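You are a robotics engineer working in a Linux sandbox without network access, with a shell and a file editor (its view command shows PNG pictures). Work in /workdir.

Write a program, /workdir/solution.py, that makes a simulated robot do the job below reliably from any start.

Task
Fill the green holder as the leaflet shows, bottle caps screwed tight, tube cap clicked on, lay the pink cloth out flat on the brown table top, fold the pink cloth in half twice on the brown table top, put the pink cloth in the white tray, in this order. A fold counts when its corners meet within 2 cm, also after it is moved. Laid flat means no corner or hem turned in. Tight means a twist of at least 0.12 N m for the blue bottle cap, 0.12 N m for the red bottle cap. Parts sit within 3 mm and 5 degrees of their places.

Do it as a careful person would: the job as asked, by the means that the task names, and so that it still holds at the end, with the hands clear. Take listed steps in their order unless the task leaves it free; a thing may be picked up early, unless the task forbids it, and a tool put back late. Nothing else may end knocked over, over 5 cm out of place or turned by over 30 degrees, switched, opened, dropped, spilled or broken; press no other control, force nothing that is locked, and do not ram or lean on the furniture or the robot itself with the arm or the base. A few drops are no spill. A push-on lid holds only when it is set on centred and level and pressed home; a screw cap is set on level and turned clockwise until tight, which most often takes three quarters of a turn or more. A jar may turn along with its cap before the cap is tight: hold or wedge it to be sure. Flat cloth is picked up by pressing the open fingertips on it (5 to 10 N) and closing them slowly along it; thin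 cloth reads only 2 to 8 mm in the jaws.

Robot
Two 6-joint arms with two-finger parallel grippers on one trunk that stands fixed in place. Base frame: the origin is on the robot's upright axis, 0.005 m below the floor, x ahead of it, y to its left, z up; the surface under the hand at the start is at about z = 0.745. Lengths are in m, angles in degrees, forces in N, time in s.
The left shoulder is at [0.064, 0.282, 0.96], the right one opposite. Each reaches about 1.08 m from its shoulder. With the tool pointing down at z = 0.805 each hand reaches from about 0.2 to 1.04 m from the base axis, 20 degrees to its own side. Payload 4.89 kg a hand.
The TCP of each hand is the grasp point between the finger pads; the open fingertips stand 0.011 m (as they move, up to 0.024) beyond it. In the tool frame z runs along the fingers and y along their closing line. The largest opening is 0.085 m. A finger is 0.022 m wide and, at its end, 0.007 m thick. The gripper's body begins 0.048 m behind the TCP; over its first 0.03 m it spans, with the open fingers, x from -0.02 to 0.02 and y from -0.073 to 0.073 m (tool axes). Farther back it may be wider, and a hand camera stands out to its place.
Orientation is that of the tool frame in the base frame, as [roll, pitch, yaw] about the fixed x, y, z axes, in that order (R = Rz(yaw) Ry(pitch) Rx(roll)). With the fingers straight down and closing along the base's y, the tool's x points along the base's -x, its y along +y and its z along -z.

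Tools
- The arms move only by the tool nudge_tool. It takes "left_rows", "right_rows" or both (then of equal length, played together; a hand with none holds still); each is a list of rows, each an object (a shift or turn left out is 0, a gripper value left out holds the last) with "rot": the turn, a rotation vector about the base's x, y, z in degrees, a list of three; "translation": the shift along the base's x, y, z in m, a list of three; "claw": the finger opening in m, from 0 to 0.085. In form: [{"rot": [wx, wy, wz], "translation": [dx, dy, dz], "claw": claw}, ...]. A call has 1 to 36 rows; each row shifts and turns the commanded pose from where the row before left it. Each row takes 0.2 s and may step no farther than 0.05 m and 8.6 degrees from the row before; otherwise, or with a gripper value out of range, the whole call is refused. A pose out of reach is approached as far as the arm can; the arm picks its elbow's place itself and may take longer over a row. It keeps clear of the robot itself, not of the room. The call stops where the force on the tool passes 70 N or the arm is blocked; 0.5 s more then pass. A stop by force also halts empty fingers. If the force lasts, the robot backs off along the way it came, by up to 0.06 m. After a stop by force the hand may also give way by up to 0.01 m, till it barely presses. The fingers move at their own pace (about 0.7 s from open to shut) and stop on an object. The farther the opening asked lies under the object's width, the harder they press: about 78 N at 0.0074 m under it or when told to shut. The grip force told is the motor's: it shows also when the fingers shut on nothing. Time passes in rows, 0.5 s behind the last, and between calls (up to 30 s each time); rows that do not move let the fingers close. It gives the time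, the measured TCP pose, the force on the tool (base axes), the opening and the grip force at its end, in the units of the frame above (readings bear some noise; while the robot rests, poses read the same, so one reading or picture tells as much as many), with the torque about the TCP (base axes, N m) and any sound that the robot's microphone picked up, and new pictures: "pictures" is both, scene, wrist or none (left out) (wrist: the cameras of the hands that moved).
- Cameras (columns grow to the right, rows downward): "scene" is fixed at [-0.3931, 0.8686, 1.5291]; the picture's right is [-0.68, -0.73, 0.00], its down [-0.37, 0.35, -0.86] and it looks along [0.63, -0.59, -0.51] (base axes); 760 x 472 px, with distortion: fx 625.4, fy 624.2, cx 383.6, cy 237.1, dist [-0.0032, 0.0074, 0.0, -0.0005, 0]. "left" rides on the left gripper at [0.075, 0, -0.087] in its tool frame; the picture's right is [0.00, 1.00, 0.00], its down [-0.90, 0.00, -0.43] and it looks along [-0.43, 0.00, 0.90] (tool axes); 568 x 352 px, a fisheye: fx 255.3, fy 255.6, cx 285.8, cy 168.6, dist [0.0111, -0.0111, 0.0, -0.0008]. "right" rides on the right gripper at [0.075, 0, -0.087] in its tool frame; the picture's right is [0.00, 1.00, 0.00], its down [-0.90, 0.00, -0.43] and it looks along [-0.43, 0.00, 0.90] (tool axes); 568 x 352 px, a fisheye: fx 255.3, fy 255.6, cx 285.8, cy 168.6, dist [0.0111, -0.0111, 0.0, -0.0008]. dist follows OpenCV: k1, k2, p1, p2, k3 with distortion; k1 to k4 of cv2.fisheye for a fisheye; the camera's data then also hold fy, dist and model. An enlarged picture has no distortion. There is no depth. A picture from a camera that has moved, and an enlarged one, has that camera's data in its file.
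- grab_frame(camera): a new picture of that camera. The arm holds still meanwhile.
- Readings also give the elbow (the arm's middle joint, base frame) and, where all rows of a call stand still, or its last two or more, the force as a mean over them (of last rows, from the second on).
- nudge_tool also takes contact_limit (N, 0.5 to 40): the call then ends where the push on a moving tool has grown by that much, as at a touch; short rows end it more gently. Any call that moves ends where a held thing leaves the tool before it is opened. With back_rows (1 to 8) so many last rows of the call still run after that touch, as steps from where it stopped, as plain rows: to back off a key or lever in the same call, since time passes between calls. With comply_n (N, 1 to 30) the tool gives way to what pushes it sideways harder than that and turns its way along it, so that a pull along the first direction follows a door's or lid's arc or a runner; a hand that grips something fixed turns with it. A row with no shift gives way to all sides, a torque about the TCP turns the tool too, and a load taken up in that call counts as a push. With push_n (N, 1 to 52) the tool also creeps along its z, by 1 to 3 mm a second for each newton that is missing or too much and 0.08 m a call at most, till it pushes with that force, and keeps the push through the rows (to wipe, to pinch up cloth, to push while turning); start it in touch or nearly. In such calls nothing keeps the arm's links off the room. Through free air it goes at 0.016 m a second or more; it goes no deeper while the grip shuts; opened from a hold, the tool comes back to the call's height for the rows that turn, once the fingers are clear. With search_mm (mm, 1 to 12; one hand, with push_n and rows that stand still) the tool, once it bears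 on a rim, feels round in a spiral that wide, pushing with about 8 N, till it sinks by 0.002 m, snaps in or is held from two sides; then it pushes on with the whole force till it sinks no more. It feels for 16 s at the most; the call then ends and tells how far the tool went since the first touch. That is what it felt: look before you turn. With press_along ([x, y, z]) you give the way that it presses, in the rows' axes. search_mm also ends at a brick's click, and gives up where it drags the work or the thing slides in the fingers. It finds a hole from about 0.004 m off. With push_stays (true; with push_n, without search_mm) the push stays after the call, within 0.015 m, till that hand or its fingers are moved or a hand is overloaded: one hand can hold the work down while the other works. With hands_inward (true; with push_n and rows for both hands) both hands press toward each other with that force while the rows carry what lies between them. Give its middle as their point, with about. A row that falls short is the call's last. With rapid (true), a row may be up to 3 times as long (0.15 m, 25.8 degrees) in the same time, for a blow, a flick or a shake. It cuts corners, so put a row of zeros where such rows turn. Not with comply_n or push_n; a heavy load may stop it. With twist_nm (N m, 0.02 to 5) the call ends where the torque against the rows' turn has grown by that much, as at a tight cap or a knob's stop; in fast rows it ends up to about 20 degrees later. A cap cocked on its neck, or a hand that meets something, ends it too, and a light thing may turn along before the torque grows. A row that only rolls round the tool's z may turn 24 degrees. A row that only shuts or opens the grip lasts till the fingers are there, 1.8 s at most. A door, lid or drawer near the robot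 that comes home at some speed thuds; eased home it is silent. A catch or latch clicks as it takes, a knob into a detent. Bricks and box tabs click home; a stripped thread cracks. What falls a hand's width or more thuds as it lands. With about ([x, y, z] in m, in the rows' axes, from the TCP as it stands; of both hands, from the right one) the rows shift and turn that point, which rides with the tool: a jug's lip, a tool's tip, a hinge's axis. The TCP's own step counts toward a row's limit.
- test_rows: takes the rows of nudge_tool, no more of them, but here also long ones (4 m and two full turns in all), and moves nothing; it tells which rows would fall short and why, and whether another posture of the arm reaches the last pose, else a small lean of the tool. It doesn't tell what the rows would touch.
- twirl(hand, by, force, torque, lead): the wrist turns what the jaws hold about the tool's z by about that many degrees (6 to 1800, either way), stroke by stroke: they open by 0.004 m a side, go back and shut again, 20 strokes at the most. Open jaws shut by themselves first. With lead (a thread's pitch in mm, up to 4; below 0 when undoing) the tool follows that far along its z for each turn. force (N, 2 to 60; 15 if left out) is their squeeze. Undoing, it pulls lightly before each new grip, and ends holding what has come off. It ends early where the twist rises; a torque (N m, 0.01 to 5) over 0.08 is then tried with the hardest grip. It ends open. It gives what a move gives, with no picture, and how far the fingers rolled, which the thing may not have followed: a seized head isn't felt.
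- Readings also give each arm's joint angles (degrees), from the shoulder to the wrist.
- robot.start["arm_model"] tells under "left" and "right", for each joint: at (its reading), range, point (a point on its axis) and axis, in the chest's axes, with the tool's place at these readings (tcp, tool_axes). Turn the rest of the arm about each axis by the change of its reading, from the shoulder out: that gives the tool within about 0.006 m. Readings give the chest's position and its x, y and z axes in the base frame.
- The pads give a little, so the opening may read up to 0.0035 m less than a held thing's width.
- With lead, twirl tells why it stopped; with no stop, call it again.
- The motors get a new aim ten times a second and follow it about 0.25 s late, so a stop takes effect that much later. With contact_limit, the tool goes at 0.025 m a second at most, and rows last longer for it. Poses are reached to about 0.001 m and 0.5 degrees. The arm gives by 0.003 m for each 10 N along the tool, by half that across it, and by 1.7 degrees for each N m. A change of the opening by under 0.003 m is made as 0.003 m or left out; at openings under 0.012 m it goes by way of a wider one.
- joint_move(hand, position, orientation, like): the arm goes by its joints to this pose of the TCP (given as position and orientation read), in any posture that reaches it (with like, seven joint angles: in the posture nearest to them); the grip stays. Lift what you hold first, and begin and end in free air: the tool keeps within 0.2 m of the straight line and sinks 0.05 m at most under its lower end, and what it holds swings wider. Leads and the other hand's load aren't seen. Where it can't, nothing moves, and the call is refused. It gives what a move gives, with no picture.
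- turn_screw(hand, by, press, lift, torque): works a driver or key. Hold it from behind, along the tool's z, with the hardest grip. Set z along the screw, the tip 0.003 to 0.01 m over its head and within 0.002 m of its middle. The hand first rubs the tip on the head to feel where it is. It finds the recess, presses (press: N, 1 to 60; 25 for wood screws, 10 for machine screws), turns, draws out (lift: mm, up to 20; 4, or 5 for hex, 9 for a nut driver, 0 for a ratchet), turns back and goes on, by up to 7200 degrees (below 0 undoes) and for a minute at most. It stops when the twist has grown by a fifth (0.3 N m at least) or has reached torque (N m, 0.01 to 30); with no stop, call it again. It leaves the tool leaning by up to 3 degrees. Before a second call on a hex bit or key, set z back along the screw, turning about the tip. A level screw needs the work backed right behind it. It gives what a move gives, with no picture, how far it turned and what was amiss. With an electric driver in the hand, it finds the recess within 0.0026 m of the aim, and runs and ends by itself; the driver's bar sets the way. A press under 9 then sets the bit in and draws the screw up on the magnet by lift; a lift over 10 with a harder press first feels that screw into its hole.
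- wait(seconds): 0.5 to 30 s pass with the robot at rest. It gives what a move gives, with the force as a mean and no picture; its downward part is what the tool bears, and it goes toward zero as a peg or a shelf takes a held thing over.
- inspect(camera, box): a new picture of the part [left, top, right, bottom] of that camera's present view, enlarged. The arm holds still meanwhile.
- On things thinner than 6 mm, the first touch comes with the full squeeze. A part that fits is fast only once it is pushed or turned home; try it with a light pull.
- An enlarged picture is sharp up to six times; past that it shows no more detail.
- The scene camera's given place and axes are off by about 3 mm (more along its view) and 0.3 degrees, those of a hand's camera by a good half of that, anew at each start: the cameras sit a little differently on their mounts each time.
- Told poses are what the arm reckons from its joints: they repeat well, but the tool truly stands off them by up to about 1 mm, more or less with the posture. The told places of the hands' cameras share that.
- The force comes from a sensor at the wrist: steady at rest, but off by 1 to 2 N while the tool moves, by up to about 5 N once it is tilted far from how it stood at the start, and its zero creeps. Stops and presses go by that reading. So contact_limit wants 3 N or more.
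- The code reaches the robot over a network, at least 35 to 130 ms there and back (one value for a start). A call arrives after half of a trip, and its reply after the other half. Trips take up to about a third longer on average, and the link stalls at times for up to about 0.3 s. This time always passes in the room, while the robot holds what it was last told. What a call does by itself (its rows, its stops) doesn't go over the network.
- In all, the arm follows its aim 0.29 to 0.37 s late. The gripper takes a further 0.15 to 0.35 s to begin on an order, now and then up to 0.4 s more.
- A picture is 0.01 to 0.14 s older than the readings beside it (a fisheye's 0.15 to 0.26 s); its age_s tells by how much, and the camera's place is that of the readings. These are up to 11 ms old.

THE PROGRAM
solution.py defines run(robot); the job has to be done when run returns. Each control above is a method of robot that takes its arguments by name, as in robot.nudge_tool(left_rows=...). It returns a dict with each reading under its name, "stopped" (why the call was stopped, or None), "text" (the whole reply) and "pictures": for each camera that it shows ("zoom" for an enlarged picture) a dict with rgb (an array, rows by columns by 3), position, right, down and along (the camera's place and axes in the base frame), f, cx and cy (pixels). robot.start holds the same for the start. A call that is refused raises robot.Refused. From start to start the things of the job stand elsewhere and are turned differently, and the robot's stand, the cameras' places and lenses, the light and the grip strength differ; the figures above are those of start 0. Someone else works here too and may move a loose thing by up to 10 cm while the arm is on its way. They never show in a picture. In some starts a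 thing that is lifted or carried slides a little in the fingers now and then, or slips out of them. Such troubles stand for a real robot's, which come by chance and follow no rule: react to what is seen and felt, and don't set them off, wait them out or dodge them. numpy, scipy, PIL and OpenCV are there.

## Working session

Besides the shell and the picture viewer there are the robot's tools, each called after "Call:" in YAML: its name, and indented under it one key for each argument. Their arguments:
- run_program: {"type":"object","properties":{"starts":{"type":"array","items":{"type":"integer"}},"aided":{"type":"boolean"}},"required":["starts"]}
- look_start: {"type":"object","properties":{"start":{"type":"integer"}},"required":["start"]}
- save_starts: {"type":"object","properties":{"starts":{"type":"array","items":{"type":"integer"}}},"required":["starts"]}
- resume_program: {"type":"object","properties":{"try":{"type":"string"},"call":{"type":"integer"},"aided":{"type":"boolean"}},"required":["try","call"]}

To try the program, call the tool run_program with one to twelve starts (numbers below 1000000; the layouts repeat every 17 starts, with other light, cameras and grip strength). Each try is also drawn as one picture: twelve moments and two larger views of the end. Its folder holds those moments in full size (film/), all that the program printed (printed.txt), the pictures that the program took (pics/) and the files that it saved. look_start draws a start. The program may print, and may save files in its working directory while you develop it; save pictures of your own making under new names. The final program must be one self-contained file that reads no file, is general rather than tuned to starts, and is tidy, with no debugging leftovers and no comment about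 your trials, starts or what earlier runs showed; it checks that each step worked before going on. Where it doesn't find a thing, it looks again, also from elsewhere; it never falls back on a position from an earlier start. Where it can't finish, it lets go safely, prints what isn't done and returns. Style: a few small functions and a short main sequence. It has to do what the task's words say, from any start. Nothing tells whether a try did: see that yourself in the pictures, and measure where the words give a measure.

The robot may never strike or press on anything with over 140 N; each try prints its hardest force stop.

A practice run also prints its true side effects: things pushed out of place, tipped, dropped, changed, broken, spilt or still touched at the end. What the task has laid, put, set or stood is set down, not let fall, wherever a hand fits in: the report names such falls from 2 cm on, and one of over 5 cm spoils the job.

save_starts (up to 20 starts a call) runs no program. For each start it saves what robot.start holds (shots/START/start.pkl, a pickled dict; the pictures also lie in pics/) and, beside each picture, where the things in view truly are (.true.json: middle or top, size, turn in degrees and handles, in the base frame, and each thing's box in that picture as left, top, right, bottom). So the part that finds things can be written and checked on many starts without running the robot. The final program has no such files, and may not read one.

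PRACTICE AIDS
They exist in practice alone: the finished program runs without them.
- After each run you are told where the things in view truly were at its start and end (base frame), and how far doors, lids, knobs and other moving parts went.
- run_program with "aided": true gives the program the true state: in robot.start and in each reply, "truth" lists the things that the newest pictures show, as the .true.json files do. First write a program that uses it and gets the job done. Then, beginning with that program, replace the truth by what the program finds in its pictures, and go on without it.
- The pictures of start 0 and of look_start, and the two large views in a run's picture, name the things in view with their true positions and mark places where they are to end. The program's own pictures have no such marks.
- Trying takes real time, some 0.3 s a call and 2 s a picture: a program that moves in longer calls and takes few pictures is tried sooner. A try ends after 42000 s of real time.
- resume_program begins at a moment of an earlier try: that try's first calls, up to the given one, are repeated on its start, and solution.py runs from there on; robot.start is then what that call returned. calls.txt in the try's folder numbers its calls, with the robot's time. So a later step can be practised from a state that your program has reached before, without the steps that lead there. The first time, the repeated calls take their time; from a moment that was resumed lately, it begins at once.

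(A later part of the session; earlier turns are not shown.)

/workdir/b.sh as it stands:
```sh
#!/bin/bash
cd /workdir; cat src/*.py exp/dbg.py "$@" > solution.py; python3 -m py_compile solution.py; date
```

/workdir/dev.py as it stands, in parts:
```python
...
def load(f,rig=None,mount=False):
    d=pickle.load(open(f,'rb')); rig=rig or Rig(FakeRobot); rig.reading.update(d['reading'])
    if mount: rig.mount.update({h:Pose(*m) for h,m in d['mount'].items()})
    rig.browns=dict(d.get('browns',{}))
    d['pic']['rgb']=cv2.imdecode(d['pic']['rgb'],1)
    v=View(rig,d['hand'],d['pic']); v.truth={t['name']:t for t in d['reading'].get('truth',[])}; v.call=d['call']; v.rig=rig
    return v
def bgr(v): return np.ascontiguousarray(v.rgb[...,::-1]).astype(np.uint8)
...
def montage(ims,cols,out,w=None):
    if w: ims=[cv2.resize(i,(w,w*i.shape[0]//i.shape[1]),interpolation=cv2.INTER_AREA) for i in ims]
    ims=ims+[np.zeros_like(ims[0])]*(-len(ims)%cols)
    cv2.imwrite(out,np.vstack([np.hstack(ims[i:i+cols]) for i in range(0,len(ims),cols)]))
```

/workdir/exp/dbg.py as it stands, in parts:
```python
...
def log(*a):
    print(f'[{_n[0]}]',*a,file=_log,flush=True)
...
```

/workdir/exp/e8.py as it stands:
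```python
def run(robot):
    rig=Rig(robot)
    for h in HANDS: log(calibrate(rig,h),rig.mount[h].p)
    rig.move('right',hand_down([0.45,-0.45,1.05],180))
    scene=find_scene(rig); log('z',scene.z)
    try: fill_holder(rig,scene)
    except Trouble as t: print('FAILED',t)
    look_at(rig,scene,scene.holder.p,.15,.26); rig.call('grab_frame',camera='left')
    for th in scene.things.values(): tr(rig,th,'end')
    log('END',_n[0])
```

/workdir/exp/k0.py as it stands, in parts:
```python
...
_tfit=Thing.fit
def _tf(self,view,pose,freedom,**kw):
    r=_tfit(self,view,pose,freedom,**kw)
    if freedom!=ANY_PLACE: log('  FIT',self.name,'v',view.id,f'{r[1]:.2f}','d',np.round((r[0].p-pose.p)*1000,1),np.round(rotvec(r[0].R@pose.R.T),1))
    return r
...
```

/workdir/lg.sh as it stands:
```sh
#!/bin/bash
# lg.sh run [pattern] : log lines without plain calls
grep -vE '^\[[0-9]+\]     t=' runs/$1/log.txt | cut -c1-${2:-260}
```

Call:
run_program:
  starts: [1,2,3,4,5,6,8,9]
  aided: true

```text
start 1: the program crashed; ended at 46 s after 28 calls; force stops 0; side effects: none; picture: runs/015_start1/film.png
truly, at the start (base frame, m): cleaner dropper bottle middle [0.771, 0.395, 0.785], turned 53.0 degrees; anti-static dropper bottle middle [0.764, 0.035, 0.785], turned 130.0 degrees; yellow dusting brush middle [0.66, 0.276, 0.752], turned 93.0 degrees; purple swab tube middle [0.85, 0.028, 0.781], turned 88.0 degrees; orange dust blower middle [0.682, -0.021, 0.791], turned 74.0 degrees; teal polishing block middle [0.735, 0.113, 0.771], turned -5.0 degrees; blue bottle cap middle [0.801, 0.093, 0.756], turned -146.0 degrees; red bottle cap middle [0.761, -0.029, 0.756], turned -161.0 degrees; white tube cap middle [0.759, 0.241, 0.753], turned -67.0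 degrees; pink cloth middle [0.83, -0.057, 0.762], its own corners [[0.853, 0.005, 0.746], [0.889, -0.086, 0.746], [0.856, -0.187, 0.746], [0.777, -0.021, 0.768]], 30% lying open; brown table top top [0.911, -0.059, 0.745], turned -88.0 degrees; tray top [0.773, -0.394, 0.749], turned -88.0 degrees; white tray middle [0.773, -0.394, 0.755], turned -88.0 degrees
truly, at the end (base frame, m): cleaner dropper bottle middle [0.837, 0.351, 0.789], turned 92.0 degrees; anti-static dropper bottle middle [0.764, 0.035, 0.785], turned 130.0 degrees; yellow dusting brush middle [0.66, 0.276, 0.752], turned 93.0 degrees; purple swab tube middle [0.85, 0.028, 0.781], turned 88.0 degrees; orange dust blower middle [0.682, -0.021, 0.791], turned 74.0 degrees; teal polishing block middle [0.735, 0.113, 0.771], turned -5.0 degrees; blue bottle cap middle [0.801, 0.093, 0.756], turned -146.0 degrees; red bottle cap middle [0.761, -0.029, 0.756], turned -161.0 degrees; white tube cap middle [0.759, 0.241, 0.753], turned -67.0 degrees; pink cloth middle [0.83, -0.057, 0.762], its own corners [[0.853, 0.005, 0.746], [0.889, -0.086, 0.746], [0.856, -0.187, 0.746], [0.777, -0.021, 0.768]], 30% lying open; tray top [0.773, -0.394, 0.749], turned -88.0 degrees; wiping kit leaflet middle [1.047, 0.245, 0.877], turned -102.0 degrees; ceiling clip middle [0.826, 0.773, 0.772], turned -88.0 degrees; ceiling clip middle [0.77, 0.771, 0.772], turned -88.0 degrees; white tray middle [0.773, -0.394, 0.755], turned -88.0 degrees
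Traceback (most recent call last):
  File "solution.py", line 1141, in run
    try: fill_holder(rig,scene)
         ~~~~~~~~~~~^^^^^^^^^^^
  File "solution.py", line 971, in fill_holder
    install(rig, scene, thing)
    ~~~~~~~^^^^^^^^^^^^^^^^^^^
  File "solution.py", line 962, in install
    thing.home = thing.name in CAPS or seen_home(rig, scene, thing)
                                       ~~~~~~~~~^^^^^^^^^^^^^^^^^^^
  File "solution.py", line 931, in seen_home
    pose, share = thing.fit(look(), thing.pose, (0.0015, 0.0015, 0, 2, 2, 0), sunk)
                  ~~~~~~~~~^^^^^^^^^^^^^^^^^^^^^^^^^^^^^^^^^^^^^^^^^^^^^^^^^^^^^^^^
TypeError: _tf() takes 4 positional arguments but 5 were given

start 2: the program crashed; ended at 44 s after 26 calls; force stops 0; side effects: none; picture: runs/015_start2/film.png
truly, at the start (base frame, m): cleaner dropper bottle middle [0.646, 0.298, 0.785], turned -1.0 degrees; anti-static dropper bottle middle [0.573, 0.154, 0.785], turned 64.0 degrees; yellow dusting brush middle [0.688, 0.41, 0.752], turned 119.0 degrees; purple swab tube middle [0.538, 0.099, 0.781], turned 175.0 degrees; orange dust blower middle [0.638, 0.01, 0.791], turned -38.0 degrees; teal polishing block middle [0.564, 0.403, 0.771], turned -147.0 degrees; blue bottle cap middle [0.677, 0.086, 0.756], turned 100.0 degrees; red bottle cap middle [0.624, 0.195, 0.756], turned -74.0 degrees; white tube cap middle [0.635, 0.504, 0.753], turned 64.0 degrees; pink cloth middle [0.694, -0.066, 0.762], its own corners [[0.692, 0.002, 0.746], [0.77, -0.064, 0.747], [0.789, -0.159, 0.746], [0.614, -0.071, 0.746]], 33% lying open; brown table top top [0.833, -0.053, 0.745], turned -91.0 degrees; tray top [0.676, -0.379, 0.749], turned -91.0 degrees; white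 tray middle [0.676, -0.379, 0.755], turned -91.0 degrees; wiping kit leaflet middle [0.993, 0.075, 0.877], turned -85.0 degrees
truly, at the end (base frame, m): cleaner dropper bottle middle [0.781, 0.361, 0.789], turned 89.0 degrees; anti-static dropper bottle middle [0.573, 0.154, 0.785], turned 64.0 degrees; yellow dusting brush middle [0.688, 0.41, 0.752], turned 119.0 degrees; purple swab tube middle [0.538, 0.099, 0.781], turned 175.0 degrees; orange dust blower middle [0.638, 0.01, 0.791], turned -38.0 degrees; teal polishing block middle [0.564, 0.403, 0.771], turned -147.0 degrees; blue bottle cap middle [0.677, 0.086, 0.756], turned 100.0 degrees; red bottle cap middle [0.624, 0.195, 0.756], turned -74.0 degrees; white tube cap middle [0.635, 0.504, 0.753], turned 64.0 degrees; pink cloth middle [0.694, -0.066, 0.762], its own corners [[0.692, 0.002, 0.746], [0.77, -0.064, 0.747], [0.789, -0.159, 0.746], [0.614, -0.071, 0.746]], 33% lying open; brown table top top [0.833, -0.053, 0.745], turned -91.0 degrees; tray top [0.676, -0.379, 0.749], turned -91.0 degrees; wiping kit leaflet middle [0.993, 0.075, 0.877], turned -85.0 degrees; white tray middle [0.676, -0.379, 0.755], turned -91.0 degrees
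Traceback (most recent call last):
  File "solution.py", line 1141, in run
    try: fill_holder(rig,scene)
         ~~~~~~~~~~~^^^^^^^^^^^
  File "solution.py", line 971, in fill_holder
    install(rig, scene, thing)
    ~~~~~~~^^^^^^^^^^^^^^^^^^^
  File "solution.py", line 962, in install
    thing.home = thing.name in CAPS or seen_home(rig, scene, thing)
                                       ~~~~~~~~~^^^^^^^^^^^^^^^^^^^
  File "solution.py", line 931, in seen_home
    pose, share = thing.fit(look(), thing.pose, (0.0015, 0.0015, 0, 2, 2, 0), sunk)
                  ~~~~~~~~~^^^^^^^^^^^^^^^^^^^^^^^^^^^^^^^^^^^^^^^^^^^^^^^^^^^^^^^^
TypeError: _tf() takes 4 positional arguments but 5 were given

start 3: the program crashed; ended at 42 s after 26 calls; force stops 0; side effects: none; picture: runs/015_start3/film.png
truly, at the start (base frame, m): cleaner dropper bottle middle [0.531, 0.426, 0.776], turned -77.0 degrees; anti-static dropper bottle middle [0.576, 0.209, 0.776], turned 166.0 degrees; yellow dusting brush middle [0.51, 0.246, 0.743], turned 108.0 degrees; purple swab tube middle [0.587, 0.093, 0.772], turned 38.0 degrees; orange dust blower middle [0.507, -0.009, 0.782], turned -54.0 degrees; teal polishing block middle [0.456, 0.164, 0.762], turned -180.0 degrees; blue bottle cap middle [0.621, -0.009, 0.747], turned -100.0 degrees; red bottle cap middle [0.574, 0.507, 0.747], turned -122.0 degrees; white tube cap middle [0.539, 0.08, 0.744], turned 7.0 degrees; pink cloth middle [0.717, -0.079, 0.753], its own corners [[0.717, -0.016, 0.737], [0.78, -0.111, 0.746], [0.793, -0.164, 0.737], [0.651, -0.083, 0.737]], 26% lying open; brown table top top [0.783, -0.023, 0.736], turned -85.0 degrees; tray top [0.66, -0.364, 0.74], turned -85.0 degrees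; wiping kit leaflet middle [0.906, 0.167, 0.868], turned -84.0 degrees; white tray middle [0.66, -0.364, 0.746], turned -85.0 degrees
truly, at the end (base frame, m): cleaner dropper bottle middle [0.691, 0.384, 0.78], turned -85.0 degrees; anti-static dropper bottle middle [0.576, 0.209, 0.776], turned 166.0 degrees; yellow dusting brush middle [0.51, 0.246, 0.743], turned 108.0 degrees; purple swab tube middle [0.587, 0.093, 0.772], turned 38.0 degrees; orange dust blower middle [0.507, -0.009, 0.782], turned -54.0 degrees; teal polishing block middle [0.456, 0.164, 0.762], turned -180.0 degrees; blue bottle cap middle [0.621, -0.009, 0.747], turned -100.0 degrees; red bottle cap middle [0.574, 0.507, 0.747], turned -122.0 degrees; white tube cap middle [0.539, 0.08, 0.744], turned 7.0 degrees; pink cloth middle [0.717, -0.079, 0.753], its own corners [[0.717, -0.016, 0.737], [0.78, -0.111, 0.746], [0.793, -0.164, 0.737], [0.651, -0.083, 0.737]], 26% lying open; brown table top top [0.783, -0.023, 0.736], turned -85.0 degrees; tray top [0.66, -0.364, 0.74], turned -85.0 degrees; wiping kit leaflet middle [0.906, 0.167, 0.868], turned -84.0 degrees; white tray middle [0.66, -0.364, 0.746], turned -85.0 degrees; ceiling clip middle [0.659, 0.804, 0.763], turned -85.0 degrees; ceiling clip middle [0.604, 0.8, 0.763], turned -85.0 degrees
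Traceback (most recent call last):
  File "solution.py", line 1141, in run
    try: fill_holder(rig,scene)
         ~~~~~~~~~~~^^^^^^^^^^^
  File "solution.py", line 971, in fill_holder
    install(rig, scene, thing)
    ~~~~~~~^^^^^^^^^^^^^^^^^^^
  File "solution.py", line 962, in install
    thing.home = thing.name in CAPS or seen_home(rig, scene, thing)
                                       ~~~~~~~~~^^^^^^^^^^^^^^^^^^^
  File "solution.py", line 931, in seen_home
    pose, share = thing.fit(look(), thing.pose, (0.0015, 0.0015, 0, 2, 2, 0), sunk)
                  ~~~~~~~~~^^^^^^^^^^^^^^^^^^^^^^^^^^^^^^^^^^^^^^^^^^^^^^^^^^^^^^^^
TypeError: _tf() takes 4 positional arguments but 5 were given

start 4: the program crashed; ended at 42 s after 26 calls; force stops 0; side effects: none; picture: runs/015_start4/film.png
truly, at the start (base frame, m): cleaner dropper bottle middle [0.679, 0.454, 0.781], turned -79.0 degrees; anti-static dropper bottle middle [0.707, 0.061, 0.781], turned -43.0 degrees; yellow dusting brush middle [0.598, 0.411, 0.747], turned 85.0 degrees; purple swab tube middle [0.702, 0.197, 0.776], turned -23.0 degrees; orange dust blower middle [0.564, 0.171, 0.786], turned -131.0 degrees; teal polishing block middle [0.58, 0.281, 0.766], turned -173.0 degrees; blue bottle cap middle [0.63, 0.277, 0.752], turned -25.0 degrees; red bottle cap middle [0.529, 0.432, 0.752], turned 18.0 degrees; white tube cap middle [0.661, 0.508, 0.748], turned -117.0 degrees; pink cloth middle [0.854, 0.024, 0.756], its own corners [[0.846, 0.093, 0.741], [0.914, 0.021, 0.741], [0.939, -0.08, 0.741], [0.778, 0.028, 0.741]], 31% lying open; brown table top top [0.858, 0.049, 0.74], turned -86.0 degrees; tray top [0.732, -0.291, 0.744], turned -86.0 degrees; white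 tray middle [0.732, -0.291, 0.75], turned -86.0 degrees
truly, at the end (base frame, m): cleaner dropper bottle middle [0.768, 0.457, 0.785], turned -86.0 degrees; anti-static dropper bottle middle [0.707, 0.061, 0.781], turned -43.0 degrees; yellow dusting brush middle [0.598, 0.411, 0.747], turned 85.0 degrees; purple swab tube middle [0.702, 0.197, 0.776], turned -23.0 degrees; orange dust blower middle [0.564, 0.171, 0.786], turned -131.0 degrees; teal polishing block middle [0.58, 0.281, 0.766], turned -173.0 degrees; blue bottle cap middle [0.63, 0.277, 0.752], turned -25.0 degrees; red bottle cap middle [0.529, 0.432, 0.752], turned 18.0 degrees; white tube cap middle [0.661, 0.508, 0.748], turned -117.0 degrees; pink cloth middle [0.854, 0.024, 0.756], its own corners [[0.846, 0.093, 0.741], [0.914, 0.021, 0.741], [0.939, -0.08, 0.741], [0.778, 0.028, 0.741]], 31% lying open; brown table top top [0.858, 0.049, 0.74], turned -86.0 degrees; tray top [0.732, -0.291, 0.744], turned -86.0 degrees; wiping kit leaflet middle [1.0, 0.264, 0.873], turned -74.0 degrees; ceiling clip middle [0.742, 0.877, 0.767], turned -86.0 degrees; ceiling clip middle [0.686, 0.873, 0.767], turned -86.0 degrees; white tray middle [0.732, -0.291, 0.75], turned -86.0 degrees
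Traceback (most recent call last):
  File "solution.py", line 1141, in run
    try: fill_holder(rig,scene)
         ~~~~~~~~~~~^^^^^^^^^^^
  File "solution.py", line 971, in fill_holder
    install(rig, scene, thing)
    ~~~~~~~^^^^^^^^^^^^^^^^^^^
  File "solution.py", line 962, in install
    thing.home = thing.name in CAPS or seen_home(rig, scene, thing)
                                       ~~~~~~~~~^^^^^^^^^^^^^^^^^^^
  File "solution.py", line 931, in seen_home
    pose, share = thing.fit(look(), thing.pose, (0.0015, 0.0015, 0, 2, 2, 0), sunk)
                  ~~~~~~~~~^^^^^^^^^^^^^^^^^^^^^^^^^^^^^^^^^^^^^^^^^^^^^^^^^^^^^^^^
TypeError: _tf() takes 4 positional arguments but 5 were given

start 5: the program crashed; ended at 60 s after 36 calls; force stops 0; side effects: none; picture: runs/015_start5/film.png
truly, at the start (base frame, m): cleaner dropper bottle middle [0.627, 0.224, 0.79], turned -103.0 degrees; anti-static dropper bottle middle [0.814, 0.061, 0.79], turned 144.0 degrees; yellow dusting brush middle [0.683, 0.193, 0.756], turned 83.0 degrees; purple swab tube middle [0.636, 0.083, 0.785], turned -5.0 degrees; orange dust blower middle [0.741, 0.437, 0.795], turned -173.0 degrees; teal polishing block middle [0.536, 0.228, 0.775], turned 164.0 degrees; blue bottle cap middle [0.587, 0.334, 0.761], turned 125.0 degrees; red bottle cap middle [0.704, 0.309, 0.761], turned 167.0 degrees; white tube cap middle [0.5, 0.098, 0.757], turned -20.0 degrees; pink cloth middle [0.777, -0.052, 0.767], its own corners [[0.792, 0.008, 0.75], [0.838, -0.08, 0.757], [0.817, -0.175, 0.75], [0.727, -0.027, 0.766]], 28% lying open; brown table top top [0.827, -0.087, 0.75], turned -93.0 degrees; tray top [0.662, -0.41, 0.753], turned -93.0 degrees; white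 tray middle [0.662, -0.41, 0.759], turned -93.0 degrees; wiping kit leaflet middle [0.973, 0.076, 0.882], turned -86.0 degrees
truly, at the end (base frame, m): cleaner dropper bottle middle [0.786, 0.327, 0.794], turned -92.0 degrees; anti-static dropper bottle middle [0.814, 0.061, 0.79], turned 144.0 degrees; yellow dusting brush middle [0.683, 0.193, 0.756], turned 83.0 degrees; purple swab tube middle [0.636, 0.083, 0.785], turned -5.0 degrees; orange dust blower middle [0.741, 0.437, 0.795], turned -173.0 degrees; teal polishing block middle [0.536, 0.228, 0.775], turned 164.0 degrees; blue bottle cap middle [0.587, 0.334, 0.761], turned 125.0 degrees; red bottle cap middle [0.704, 0.309, 0.761], turned 167.0 degrees; white tube cap middle [0.5, 0.098, 0.757], turned -20.0 degrees; pink cloth middle [0.777, -0.052, 0.767], its own corners [[0.792, 0.008, 0.75], [0.838, -0.08, 0.757], [0.817, -0.175, 0.75], [0.727, -0.027, 0.766]], 28% lying open; brown table top top [0.827, -0.087, 0.75], turned -93.0 degrees; tray top [0.662, -0.41, 0.753], turned -93.0 degrees; wiping kit leaflet middle [0.973, 0.076, 0.882], turned -86.0 degrees; white tray middle [0.662, -0.41, 0.759], turned -93.0 degrees
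Traceback (most recent call last):
  File "solution.py", line 1141, in run
    try: fill_holder(rig,scene)
         ~~~~~~~~~~~^^^^^^^^^^^
  File "solution.py", line 971, in fill_holder
    install(rig, scene, thing)
    ~~~~~~~^^^^^^^^^^^^^^^^^^^
  File "solution.py", line 962, in install
    thing.home = thing.name in CAPS or seen_home(rig, scene, thing)
                                       ~~~~~~~~~^^^^^^^^^^^^^^^^^^^
  File "solution.py", line 931, in seen_home
    pose, share = thing.fit(look(), thing.pose, (0.0015, 0.0015, 0, 2, 2, 0), sunk)
                  ~~~~~~~~~^^^^^^^^^^^^^^^^^^^^^^^^^^^^^^^^^^^^^^^^^^^^^^^^^^^^^^^^
TypeError: _tf() takes 4 positional arguments but 5 were given

start 6: the program crashed; ended at 46 s after 26 calls; force stops 0; side effects: none; picture: runs/015_start6/film.png
truly, at the start (base frame, m): cleaner dropper bottle middle [0.67, 0.203, 0.782], turned 97.0 degrees; anti-static dropper bottle middle [0.816, 0.439, 0.782], turned -89.0 degrees; yellow dusting brush middle [0.547, 0.352, 0.749], turned 97.0 degrees; purple swab tube middle [0.564, 0.139, 0.778], turned 50.0 degrees; orange dust blower middle [0.686, 0.34, 0.788], turned -91.0 degrees; teal polishing block middle [0.764, 0.09, 0.768], turned 157.0 degrees; blue bottle cap middle [0.662, 0.407, 0.753], turned 69.0 degrees; red bottle cap middle [0.668, 0.279, 0.753], turned 72.0 degrees; white tube cap middle [0.581, 0.185, 0.75], turned 121.0 degrees; pink cloth middle [0.791, -0.087, 0.758], its own corners [[0.814, -0.033, 0.742], [0.85, -0.124, 0.742], [0.829, -0.207, 0.742], [0.733, -0.062, 0.744]], 29% lying open; brown table top top [0.805, -0.058, 0.742], turned -96.0 degrees; tray top [0.62, -0.369, 0.746], turned -96.0 degrees; white tray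 middle [0.62, -0.369, 0.752], turned -96.0 degrees
truly, at the end (base frame, m): cleaner dropper bottle middle [0.791, 0.359, 0.786], turned -96.0 degrees; anti-static dropper bottle middle [0.816, 0.439, 0.782], turned -89.0 degrees; yellow dusting brush middle [0.547, 0.352, 0.749], turned 97.0 degrees; purple swab tube middle [0.564, 0.139, 0.778], turned 50.0 degrees; orange dust blower middle [0.686, 0.34, 0.788], turned -91.0 degrees; teal polishing block middle [0.764, 0.09, 0.768], turned 157.0 degrees; blue bottle cap middle [0.662, 0.407, 0.753], turned 69.0 degrees; red bottle cap middle [0.668, 0.279, 0.753], turned 72.0 degrees; white tube cap middle [0.581, 0.185, 0.75], turned 121.0 degrees; pink cloth middle [0.791, -0.087, 0.758], its own corners [[0.814, -0.033, 0.742], [0.85, -0.124, 0.742], [0.829, -0.207, 0.742], [0.733, -0.062, 0.744]], 29% lying open; brown table top top [0.805, -0.058, 0.742], turned -96.0 degrees; tray top [0.62, -0.369, 0.746], turned -96.0 degrees; wiping kit leaflet middle [0.976, 0.233, 0.874], turned -87.0 degrees; white tray middle [0.62, -0.369, 0.752], turned -96.0 degrees; ceiling clip middle [0.84, 0.777, 0.769], turned -96.0 degrees; ceiling clip middle [0.784, 0.784, 0.769], turned -96.0 degrees
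Traceback (most recent call last):
  File "solution.py", line 1141, in run
    try: fill_holder(rig,scene)
         ~~~~~~~~~~~^^^^^^^^^^^
  File "solution.py", line 971, in fill_holder
    install(rig, scene, thing)
    ~~~~~~~^^^^^^^^^^^^^^^^^^^
  File "solution.py", line 962, in install
    thing.home = thing.name in CAPS or seen_home(rig, scene, thing)
                                       ~~~~~~~~~^^^^^^^^^^^^^^^^^^^
  File "solution.py", line 931, in seen_home
    pose, share = thing.fit(look(), thing.pose, (0.0015, 0.0015, 0, 2, 2, 0), sunk)
                  ~~~~~~~~~^^^^^^^^^^^^^^^^^^^^^^^^^^^^^^^^^^^^^^^^^^^^^^^^^^^^^^^^
TypeError: _tf() takes 4 positional arguments but 5 were given

start 8: the program crashed; ended at 45 s after 26 calls; force stops 0; side effects: none; picture: runs/015_start8/film.png
truly, at the start (base frame, m): cleaner dropper bottle middle [0.732, 0.073, 0.774], turned -70.0 degrees; anti-static dropper bottle middle [0.767, 0.514, 0.774], turned -53.0 degrees; yellow dusting brush middle [0.629, 0.345, 0.74], turned 110.0 degrees; purple swab tube middle [0.772, 0.32, 0.769], turned 56.0 degrees; orange dust blower middle [0.867, 0.063, 0.779], turned -68.0 degrees; teal polishing block middle [0.673, 0.159, 0.759], turned 173.0 degrees; blue bottle cap middle [0.818, 0.45, 0.745], turned -14.0 degrees; red bottle cap middle [0.72, 0.384, 0.745], turned -108.0 degrees; white tube cap middle [0.751, 0.208, 0.741], turned 5.0 degrees; pink cloth middle [0.871, -0.081, 0.751], its own corners [[0.851, -0.015, 0.734], [0.938, -0.081, 0.738], [0.973, -0.178, 0.734], [0.787, -0.093, 0.734]], 32% lying open; tray top [0.822, -0.358, 0.737], turned -87.0 degrees; white tray middle [0.822, -0.358, 0.743], turned -87.0 degrees
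truly, at the end (base frame, m): cleaner dropper bottle middle [0.871, 0.389, 0.778], turned 93.0 degrees; anti-static dropper bottle middle [0.767, 0.514, 0.774], turned -53.0 degrees; yellow dusting brush middle [0.629, 0.345, 0.74], turned 110.0 degrees; purple swab tube middle [0.772, 0.32, 0.769], turned 56.0 degrees; orange dust blower middle [0.867, 0.063, 0.779], turned -68.0 degrees; teal polishing block middle [0.673, 0.159, 0.759], turned 173.0 degrees; blue bottle cap middle [0.818, 0.45, 0.745], turned -14.0 degrees; red bottle cap middle [0.72, 0.384, 0.745], turned -108.0 degrees; white tube cap middle [0.751, 0.208, 0.741], turned 5.0 degrees; pink cloth middle [0.871, -0.081, 0.751], its own corners [[0.851, -0.015, 0.734], [0.938, -0.081, 0.738], [0.973, -0.178, 0.734], [0.787, -0.093, 0.734]], 32% lying open; tray top [0.822, -0.358, 0.737], turned -87.0 degrees; wiping kit leaflet middle [1.095, 0.164, 0.866], turned -75.0 degrees
Traceback (most recent call last):
  File "solution.py", line 1141, in run
    try: fill_holder(rig,scene)
         ~~~~~~~~~~~^^^^^^^^^^^
  File "solution.py", line 971, in fill_holder
    install(rig, scene, thing)
    ~~~~~~~^^^^^^^^^^^^^^^^^^^
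  File "solution.py", line 962, in install
    thing.home = thing.name in CAPS or seen_home(rig, scene, thing)
                                       ~~~~~~~~~^^^^^^^^^^^^^^^^^^^
  File "solution.py", line 931, in seen_home
    pose, share = thing.fit(look(), thing.pose, (0.0015, 0.0015, 0, 2, 2, 0), sunk)
                  ~~~~~~~~~^^^^^^^^^^^^^^^^^^^^^^^^^^^^^^^^^^^^^^^^^^^^^^^^^^^^^^^^
TypeError: _tf() takes 4 positional arguments but 5 were given

start 9: the program crashed; ended at 49 s after 28 calls; force stops 0; side effects: none; picture: runs/015_start9/film.png
truly, at the start (base frame, m): cleaner dropper bottle middle [0.747, 0.419, 0.78], turned -9.0 degrees; anti-static dropper bottle middle [0.708, -0.035, 0.78], turned -110.0 degrees; yellow dusting brush middle [0.616, 0.288, 0.747], turned 83.0 degrees; purple swab tube middle [0.669, 0.287, 0.776], turned -21.0 degrees; orange dust blower middle [0.718, 0.117, 0.786], turned 32.0 degrees; teal polishing block middle [0.606, 0.001, 0.766], turned 171.0 degrees; blue bottle cap middle [0.552, 0.187, 0.751], turned 135.0 degrees; red bottle cap middle [0.559, 0.089, 0.751], turned -127.0 degrees; white tube cap middle [0.567, 0.242, 0.748], turned 156.0 degrees; pink cloth middle [0.675, -0.144, 0.756], its own corners [[0.695, -0.084, 0.741], [0.73, -0.184, 0.743], [0.711, -0.27, 0.741], [0.617, -0.116, 0.741]], 30% lying open; brown table top top [0.806, -0.131, 0.74], turned -95.0 degrees; tray top [0.628, -0.446, 0.744], turned -95.0 degrees; white tray middle [0.628, -0.446, 0.75], turned -95.0 degrees
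truly, at the end (base frame, m): cleaner dropper bottle middle [0.784, 0.286, 0.784], turned 85.0 degrees; anti-static dropper bottle middle [0.708, -0.035, 0.78], turned -110.0 degrees; yellow dusting brush middle [0.616, 0.288, 0.747], turned 83.0 degrees; purple swab tube middle [0.669, 0.287, 0.776], turned -21.0 degrees; orange dust blower middle [0.718, 0.117, 0.786], turned 32.0 degrees; teal polishing block middle [0.606, 0.001, 0.766], turned 171.0 degrees; blue bottle cap middle [0.552, 0.187, 0.751], turned 135.0 degrees; red bottle cap middle [0.559, 0.089, 0.751], turned -127.0 degrees; white tube cap middle [0.567, 0.242, 0.748], turned 156.0 degrees; pink cloth middle [0.675, -0.144, 0.756], its own corners [[0.695, -0.084, 0.741], [0.73, -0.184, 0.743], [0.711, -0.27, 0.741], [0.617, -0.116, 0.741]], 30% lying open; tray top [0.628, -0.446, 0.744], turned -95.0 degrees; wiping kit leaflet middle [1.025, 0.099, 0.872], turned -101.0 degrees; white tray middle [0.628, -0.446, 0.75], turned -95.0 degrees
Traceback (most recent call last):
  File "solution.py", line 1141, in run
    try: fill_holder(rig,scene)
         ~~~~~~~~~~~^^^^^^^^^^^
  File "solution.py", line 971, in fill_holder
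    install(rig, scene, thing)
    ~~~~~~~^^^^^^^^^^^^^^^^^^^
  File "solution.py", line 962, in install
    thing.home = thing.name in CAPS or seen_home(rig, scene, thing)
                                       ~~~~~~~~~^^^^^^^^^^^^^^^^^^^
  File "solution.py", line 931, in seen_home
    pose, share = thing.fit(look(), thing.pose, (0.0015, 0.0015, 0, 2, 2, 0), sunk)
                  ~~~~~~~~~^^^^^^^^^^^^^^^^^^^^^^^^^^^^^^^^^^^^^^^^^^^^^^^^^^^^^^^^
TypeError: _tf() takes 4 positional arguments but 5 were given
```

```bash
cd /workdir && sed -i 's/def _tf(self,view,pose,freedom,\*\*kw):/def _tf(self,view,pose,freedom,*a,**kw):/; s/_tfit(self,view,pose,freedom,\*\*kw)/_tfit(self,view,pose,freedom,*a,**kw)/' exp/k0.py && cat > exp/zz.py <<'E'
_run=run
def run(robot):
    try: _run(robot)
    except Exception:
        import traceback; log('CRASH',traceback.format_exc())
E
sed -i 's#cat src/\*.py exp/dbg.py "$@"#cat src/*.py exp/dbg.py "$@" exp/zz.py#' b.sh && ./b.sh exp/k0.py exp/e8.py
```

```text
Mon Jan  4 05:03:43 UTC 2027
```

Call:
run_program:
  starts: [5]
  aided: true

```text
start 5: the program ran to its end; ended at 394 s after 187 calls; force stops 0; side effects: none; picture: runs/016_start5/film.png
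truly, at the start (base frame, m): cleaner dropper bottle middle [0.627, 0.224, 0.79], turned -103.0 degrees; anti-static dropper bottle middle [0.814, 0.061, 0.79], turned 144.0 degrees; yellow dusting brush middle [0.683, 0.193, 0.756], turned 83.0 degrees; purple swab tube middle [0.636, 0.083, 0.785], turned -5.0 degrees; orange dust blower middle [0.741, 0.437, 0.795], turned -173.0 degrees; teal polishing block middle [0.536, 0.228, 0.775], turned 164.0 degrees; blue bottle cap middle [0.587, 0.334, 0.761], turned 125.0 degrees; red bottle cap middle [0.704, 0.309, 0.761], turned 167.0 degrees; white tube cap middle [0.5, 0.098, 0.757], turned -20.0 degrees; pink cloth middle [0.777, -0.052, 0.767], its own corners [[0.792, 0.008, 0.75], [0.838, -0.08, 0.757], [0.817, -0.175, 0.75], [0.727, -0.027, 0.766]], 28% lying open; brown table top top [0.827, -0.087, 0.75], turned -93.0 degrees; tray top [0.662, -0.41, 0.753], turned -93.0 degrees; white tray middle [0.662, -0.41, 0.759], turned -93.0 degrees; wiping kit leaflet middle [0.973, 0.076, 0.882], turned -86.0 degrees
truly, at the end (base frame, m): cleaner dropper bottle middle [0.786, 0.328, 0.794], turned -91.0 degrees; anti-static dropper bottle middle [0.784, 0.282, 0.794], turned -91.0 degrees; yellow dusting brush middle [0.782, 0.248, 0.811], turned 58.0 degrees; purple swab tube middle [0.781, 0.218, 0.79], turned -65.0 degrees; orange dust blower middle [0.78, 0.176, 0.799], turned 109.0 degrees; teal polishing block middle [0.781, 0.128, 0.787], turned 87.0 degrees; blue bottle cap middle [0.786, 0.328, 0.827], turned -154.0 degrees; red bottle cap middle [0.784, 0.282, 0.827], turned -160.0 degrees; white tube cap middle [0.781, 0.218, 0.824], turned -82.0 degrees; pink cloth middle [0.777, -0.052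, 0.767], its own corners [[0.792, 0.008, 0.75], [0.838, -0.08, 0.757], [0.817, -0.175, 0.75], [0.727, -0.027, 0.766]], 28% lying open; brown table top top [0.827, -0.087, 0.75], turned -93.0 degrees; tray top [0.662, -0.41, 0.753], turned -93.0 degrees; wiping kit leaflet middle [0.973, 0.076, 0.882], turned -86.0 degrees; white tray middle [0.662, -0.41, 0.759], turned -93.0 degrees
Trying again: the hand was stopped on its way: stopped in row 3 (left hand): the held thing left the tool; the commanded pose is now the measured one
```

```bash
cd /workdir && ./lg.sh 016_start5 170 | grep -vE "SCENE|FIT holder"
```

```text
[1] True [ 0.0009  0.0007 -0.0026]
[2] True [-0.0012 -0.0009  0.0008]
[7] z 0.7495321051890628
[13] PLAN cleaner bottle [627.4, 223.9, 749.5] z[0.0, 0.0, 1.0] yaw-103.4 w0.024 o0.042 take [627.4, 223.9, 810.8] z[0.0, 0.0, -1.0] yaw-103.4 0.0360 put [786.1, 328.3, 8
[15]   FIT cleaner bottle v 7 1.00 d [0.  0.3 0. ] [ 0.  0. -0.]
[22] INHAND cleaner bottle true-mine [ 0.4 -0.  -0.1] tilt 0 yaw -93.0 w 0.0239
[23] SEAT cleaner bottle [-0.6 -0.5 -0.7]
[26]   FIT cleaner bottle v 9 0.97 d [-0.4 -0.5  0. ] [-0.6  0.1  0. ]
[28] PLAN anti-static bottle [814.8, 61.0, 749.5] z[0.0, 0.0, 1.0] yaw144.4 w0.022 o0.040 take [814.8, 61.0, 811.0] z[0.0, 0.0, -1.0] yaw144.4 0.0256 put [784.0, 282.4, 8
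[30]   FIT anti-static bottle v 11 1.00 d [ 0.6 -0.4  0. ] [ 0.   0.  -0.2]
[37] INHAND anti-static bottle true-mine [-0.5 -1.1  0.3] tilt 1 yaw -93.0 w 0.0221
[38] SEAT anti-static bottle [ 0.1 -0.2 -0.3]
[41]   FIT anti-static bottle v 13 0.66 d [-0.2 -0.3  0. ] [-0.6  0.4  0. ]
[43] PLAN blue cap [587.8, 334.0, 749.5] z[0.0, 0.0, 1.0] yaw5.6 w0.023 o0.041 take [587.8, 334.0, 777.9] z[0.0, 0.0, -1.0] yaw-174.4 0.0455 put [785.9, 328.3, 844.6] z[0
[45]   FIT blue cap v 15 1.00 d [0.7 0.3 0. ] [0.  0.  2.1]
[52] INHAND blue cap true-mine [-0.3 -0.5  0.7] tilt 0 yaw -156.0 w 0.0229
[53] SEAT blue cap [-0.5  0.3  5.2]
[58] TOP blue cap -0.6
[60] PLAN red cap [704.5, 309.9, 749.5] z[0.0, 0.0, 1.0] yaw10.8 w0.023 o0.041 take [704.5, 309.9, 777.9] z[0.0, 0.0, -1.0] yaw-124.2 0.0126 put [783.9, 282.4, 844.0] z[0
[62]   FIT red cap v 18 1.00 d [0.3 0.4 0. ] [ 0.   0.  -0.5]
[69] INHAND red cap true-mine [-0.5 -0.7  0. ] tilt 0 yaw -161.0 w 0.0229
[70] SEAT red cap [ 0.5 -0.3  6. ]
[75] TOP red cap -0.1
[79] PLAN brush [690.7, 249.8, 757.0] z[-0.121, -0.993, 0.0] yaw-6.9 w0.016 o0.034 take [682.1, 179.0, 776.7] z[0.06, 0.496, -0.866] yaw83.1 0.0119 put [771.8, 231.8, 824
[81]   FIT brush v 22 1.00 d [-0.3 -0.3  0. ] [ 0.  0. -0.]
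[88] INHAND brush true-mine [ 0.3  1.1 -0.6] tilt 0 yaw 58.0 w 0.0161
[90] SEAT brush [ 3.2  3.3 -2.2]
[93]   FIT brush v 24 0.85 d [3.2 3.4 0. ] [ 0.2 -0.5 -0. ]
[95] PLAN tube [636.0, 83.4, 749.5] z[0.0, 0.0, 1.0] yaw-1.8 w0.022 o0.040 take [639.6, 82.4, 811.5] z[-0.248, 0.075, -0.966] yaw163.2 0.0921 put [781.8, 214.8, 815.5] z[
[97]   FIT tube v 26 1.00 d [ 0.5 -0.1  0. ] [ 0.  0. -1.]
[104] INHAND tube true-mine [0.1 0.3 0.5] tilt 0 yaw -65.0 w 0.0221
[105] SEAT tube [ 0.  -0.1 -0.5]
[108]   FIT tube v 28 1.00 d [-0.7  2.   0. ] [2.3 0.7 0. ]
[110] PLAN tube cap [500.3, 97.6, 749.5] z[0.0, 0.0, 1.0] yaw-1.4 w0.023 o0.041 take [500.3, 97.6, 776.9] z[0.0, 0.0, -1.0] yaw163.6 0.0583 put [781.4, 218.5, 843.4] z[0.
[112]   FIT tube cap v 30 1.00 d [0.4 0.3 0. ] [0.  0.  0.3]
[119] INHAND tube cap true-mine [-0.4  0.2 -0. ] tilt 0 yaw -82.0 w 0.0229
[120] SEAT tube cap [-0.2 -0.6  0.6]
[124] TOP tube cap 0.3
[127] PLAN block [536.4, 227.7, 749.5] z[0.0, 0.0, 1.0] yaw164.4 w0.028 o0.046 take [536.4, 227.7, 804.6] z[0.0, 0.0, -1.0] yaw-105.6 0.2972 put [776.9, 129.5, 808.6] z[0
[129]   FIT block v 33 1.00 d [0.  0.6 0. ] [ 0.   0.  -0.1]
[133] PRINT Trying again: the hand was stopped on its way: stopped in row 3 (left hand): the held thing left the tool; the commanded pose is now the measured one
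[138] PLAN block [536.6, 227.8, 749.5] z[0.0, 0.0, 1.0] yaw164.4 w0.028 o0.046 take [536.6, 227.8, 804.6] z[0.0, 0.0, -1.0] yaw-105.6 0.2970 put [776.9, 129.5, 808.6] z[0
[140]   FIT block v 36 1.00 d [0.1 0.5 0. ] [ 0.   0.  -0.1]
[147] INHAND block true-mine [-0.9  0.4 -0.3] tilt 0 yaw 87.0 w 0.0255
[149] SEAT block [7.9 0.2 6.2]
[152]   FIT block v 38 0.35 d [0.5 0.9 0. ] [ 0.6  6.5 -0. ]
[154]   FIT block v 39 0.49 d [ 3.4 -0.3  0. ] [-0.4 -2.5 -0. ]
[156] PLAN block [777.8, 130.1, 754.4] z[0.0, 0.0, 1.0] yaw87.9 w0.028 o0.046 take [777.8, 130.1, 809.4] z[0.0, 0.0, -1.0] yaw177.9 0.0120 put [776.9, 129.5, 808.6] z[0.0
[158]   FIT block v 41 0.49 d [ 4.5 -1.3  0. ] [ 0.   0.  -3.6]
[165] INHAND block true-mine [-0.  -0.1 11.2] tilt 26 yaw 87.0 w 0.0255
[166] SEAT block [ 1.  -1.3  0.9]
[169]   FIT block v 43 0.69 d [ 4.2 -0.6  0. ] [ 0.6  2.9 -0. ]
[171] PLAN blower [741.0, 437.6, 749.5] z[0.0, 0.0, 1.0] yaw0.3 w0.038 o0.056 take [741.0, 437.6, 800.6] z[0.0, 0.0, -1.0] yaw-164.7 0.0399 put [779.1, 176.5, 804.6] z[0.
[173]   FIT blower v 45 0.90 d [-1.2 -0.2  0. ] [ 0.   0.  -0.8]
[180] INHAND blower true-mine [-0.1 -0.3 -0.1] tilt 0 yaw 109.0 w 0.0328
[181] SEAT blower [ 0.3  0.4 -0.3]
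[184]   FIT blower v 47 0.80 d [ 0.5 -2.1  0. ] [-3.9 -0.7  0. ]
[187] TRUE end cleaner bottle ([0.786, 0.328, 0.794], -91.0, 0, [0.753, 0.834]) mine (array([0.7859, 0.3283, 0.7947]), '[785.9, 328.3, 754.2] z[0.0, 0.0, 1.0] yaw-92.7')
[187] TRUE end anti-static bottle ([0.784, 0.282, 0.794], -91.0, 0, [0.753, 0.834]) mine (array([0.7839, 0.2824, 0.7941]), '[783.9, 282.4, 753.6] z[0.0, 0.0, 1.0] yaw-92.
[187] TRUE end block ([0.781, 0.128, 0.787], 87.0, 46, [0.755, 0.82]) mine (array([0.7766, 0.1294, 0.7808]), '[776.6, 129.4, 754.6] z[0.0, 0.0, 1.0] yaw87.3')
[187] TRUE end blower ([0.78, 0.176, 0.799], 109.0, 0, [0.753, 0.845]) mine (array([0.7791, 0.1765, 0.7998]), '[779.1, 176.5, 753.8] z[0.0, 0.0, 1.0] yaw-77.7')
[187] TRUE end tube ([0.781, 0.218, 0.79], -65.0, 0, [0.754, 0.826]) mine (array([0.7814, 0.2185, 0.79  ]), '[781.4, 218.5, 754.0] z[0.0, 0.0, 1.0] yaw-62.7')
[187] TRUE end brush ([0.782, 0.248, 0.811], 58.0, 0, [0.753, 0.869]) mine (array([0.7794, 0.2457, 0.8132]), '[779.4, 245.7, 755.7] z[0.0, 0.0, 1.0] yaw147.3')
[187] TRUE end blue cap ([0.786, 0.328, 0.827], -154.0, 0, [0.816, 0.839]) mine (array([0.7857, 0.3285, 0.8279]), '[785.7, 328.5, 816.5] z[0.0, 0.0, 1.0] yaw87.3')
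[187] TRUE end red cap ([0.784, 0.282, 0.827], -160.0, 0, [0.816, 0.839]) mine (array([0.7838, 0.283 , 0.8272]), '[783.8, 283.0, 815.8] z[0.0, 0.0, 1.0] yaw42.3')
[187] TRUE end tube cap ([0.781, 0.218, 0.824], -82.0, 0, [0.816, 0.832]) mine (array([0.7813, 0.2182, 0.8242]), '[781.3, 218.2, 816.3] z[0.0, 0.0, 1.0] yaw-62.7')
[187] END 187
```

```bash
cd /workdir && grep -E '^\[(8[6-9]|9[01]|12[4-5]|13[0-3]|14[2-9]|150|16[0-6])\]     t=' runs/016_start5/log.txt | sed 's/w=[0-9]* //; s/nudge //' | cut -c1-330; cat > show.py <<'E'
from dev import *
run=sys.argv[1]; ids=list(map(int,sys.argv[2].split(','))); cols=int(sys.argv[3]) if len(sys.argv)>3 else 4; w=int(sys.argv[4]) if len(sys.argv)>4 else 400
ims=[]
for k in ids:
    im=cv2.resize(bgr(load(f'runs/{run}/view{k:03d}.pkl')),(w,w),interpolation=cv2.INTER_AREA); cv2.putText(im,str(k),(5,20),0,.6,(0,255,255),2); ims.append(im)
montage(ims,cols,'m.png')
E
python3 show.py 016_start5 33,36,37,38,39,41,42,43
```

```text
[87]     t=240.9  l:[0.7685, 0.2297, 0.8562] [179.4, 59.7, -122.9] F[-3.1, 0.7, -5.7] T[0.5, -0.59, -0.39] w0.0161 g24.7 
[89]     t=242.8 {'contact_limit': 6} l:[0.7691, 0.2297, 0.8469] [179.3, 59.7, -122.9] F[-3.0, 0.3, -3.9] T[0.43, -0.52, -0.36] w0.0161 g24.5 ["stopped in row 6 (left hand): the force on the tool changed by as much as was asked; the commanded pose now lies on the row's line, as far along as th"]
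[90]     t=248.8 {'push_n': 10, 'search_mm': 4, 'press_along': [0, 0, -1]} l:[0.7705, 0.2319, 0.8241] [-178.6, 61.1, -121.1] F[-4.3, 0.5, -3.8] T[0.5, -0.59, -0.46] w0.0161 g25.0 ['the left tool went since the first touch: [0.0017, 0.0024, -0.0228]', 'stopped in row 3 (left hand): it sank and bears again, or is held from two sid
[91]     t=250.1  l:[0.7705, 0.2319, 0.8241] [-178.6, 61.0, -121.1] F[-3.7, 0.2, -5.3] T[0.54, -0.62, -0.41] w0.0237 g0.0 
[124]     t=301.2 {'contact_limit': 5} l:[0.7816, 0.2186, 0.8568] [-179.8, 0.0, 102.4] F[0.5, -0.3, 0.0] T[0.09, 0.07, 0.03] w0.0 g53.9 ["stopped in row 9 (left hand): the force on the tool changed by as much as was asked; the commanded pose now lies on the row's line, as far along as th"]
[125]     t=304.2 {'push_n': 52, 'press_along': [0, 0, -1]} l:[0.783, 0.2184, 0.855] [179.2, 0.0, 102.4] F[-7.7, 2.7, 53.0] T[0.17, 0.21, 0.0] w0.0 g53.5 ['heard: snap']
[130]     t=312.7  l:[0.5372, 0.229, 0.8351] [179.9, -0.1, -105.7] F[-0.2, -0.6, -0.6] T[0.1, -0.03, 0.02] w0.0463 g0.0 
[131]     t=314.8 {'contact_limit': 5} l:[0.5366, 0.228, 0.8051] [179.9, -0.1, -105.7] F[-0.4, 0.1, -0.2] T[0.0, -0.05, 0.02] w0.0463 g0.0 
[132]     t=316.1  l:[0.5365, 0.2281, 0.8054] [-179.9, 0.1, -105.7] F[0.6, -0.2, -0.8] T[0.04, 0.1, 0.01] w0.0239 g29.3 
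[133]     t=317.2  l:[0.5584, 0.2186, 0.8445] [179.9, 0.2, -112.9] F[0.0, -0.1, -1.1] T[0.02, 0.0, 0.01] w0.0239 g0.1 ['stopped in row 3 (left hand): the held thing left the tool; the commanded pose is now the measured one']
[142]     t=330.3 {'contact_limit': 5} l:[0.5366, 0.2286, 0.8043] [-180.0, -0.2, -105.7] F[0.3, -0.2, -0.4] T[0.04, 0.04, 0.03] w0.046 g0.0 
[143]     t=331.6  l:[0.5366, 0.2286, 0.8047] [-179.7, 0.2, -105.7] F[0.1, -0.3, -0.1] T[0.05, 0.01, 0.02] w0.0255 g7.4 
[144]     t=334.9  l:[0.7778, 0.1293, 0.8369] [-179.8, 0.2, 177.4] F[0.7, 0.4, -1.5] T[-0.04, 0.1, 0.01] w0.0255 g6.9 
[146]     t=335.9  l:[0.7762, 0.1296, 0.8393] [-179.8, 0.2, 177.4] F[0.0, 0.2, -1.5] T[-0.02, 0.0, 0.0] w0.0255 g7.1 
[148]     t=337.8 {'contact_limit': 6} l:[0.7771, 0.1301, 0.8298] [-179.8, 0.2, 177.4] F[0.6, -0.2, -0.4] T[0.04, 0.09, 0.01] w0.0255 g7.0 ["stopped in row 6 (left hand): the force on the tool changed by as much as was asked; the commanded pose now lies on the row's line, as far along as th"]
[149]     t=342.3 {'push_n': 10, 'search_mm': 4, 'press_along': [0, 0, -1]} l:[0.7845, 0.1296, 0.8158] [-179.9, 0.5, 177.4] F[-0.6, -0.2, -0.1] T[0.1, 0.0, 0.03] w0.0255 g7.3 ['the left tool went since the first touch: [0.007, -0.0004, -0.0129]', 'stopped in row 3 (left hand): it sank and bears again, or is held from two sides; 
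[150]     t=343.6  l:[0.7845, 0.1296, 0.8157] [-179.9, 0.5, 177.4] F[0.0, -0.6, -0.5] T[0.1, -0.01, 0.03] w0.0359 g0.1 
[160]     t=354.0 {'contact_limit': 5} l:[0.7825, 0.1289, 0.8094] [179.9, 0.1, 174.2] F[0.7, -0.3, 0.4] T[0.06, 0.1, 0.01] w0.046 g0.1 
[161]     t=355.5  l:[0.7825, 0.1289, 0.8094] [179.9, 0.1, 174.2] F[-0.1, -0.4, 0.1] T[0.05, 0.0, 0.01] w0.0255 g6.7 
[162]     t=357.0  l:[0.7775, 0.1294, 0.8378] [-179.8, -0.1, 177.2] F[0.8, 0.0, -0.7] T[0.02, 0.12, 0.01] w0.0255 g6.3 
[164]     t=358.1  l:[0.7762, 0.1299, 0.8386] [179.5, 0.1, 177.2] F[0.5, -0.2, -0.8] T[0.05, 0.07, 0.01] w0.0255 g7.2 
[166]     t=361.2 {'contact_limit': 6} l:[0.7776, 0.1281, 0.8105] [179.9, 0.3, 177.2] F[-0.1, 0.3, -1.0] T[-0.03, -0.02, 0.02] w0.0255 g6.2 ["stopped in row 11 (left hand): the force on the tool changed by as much as was asked; the commanded pose now lies on the row's line, as far along as t"]
```

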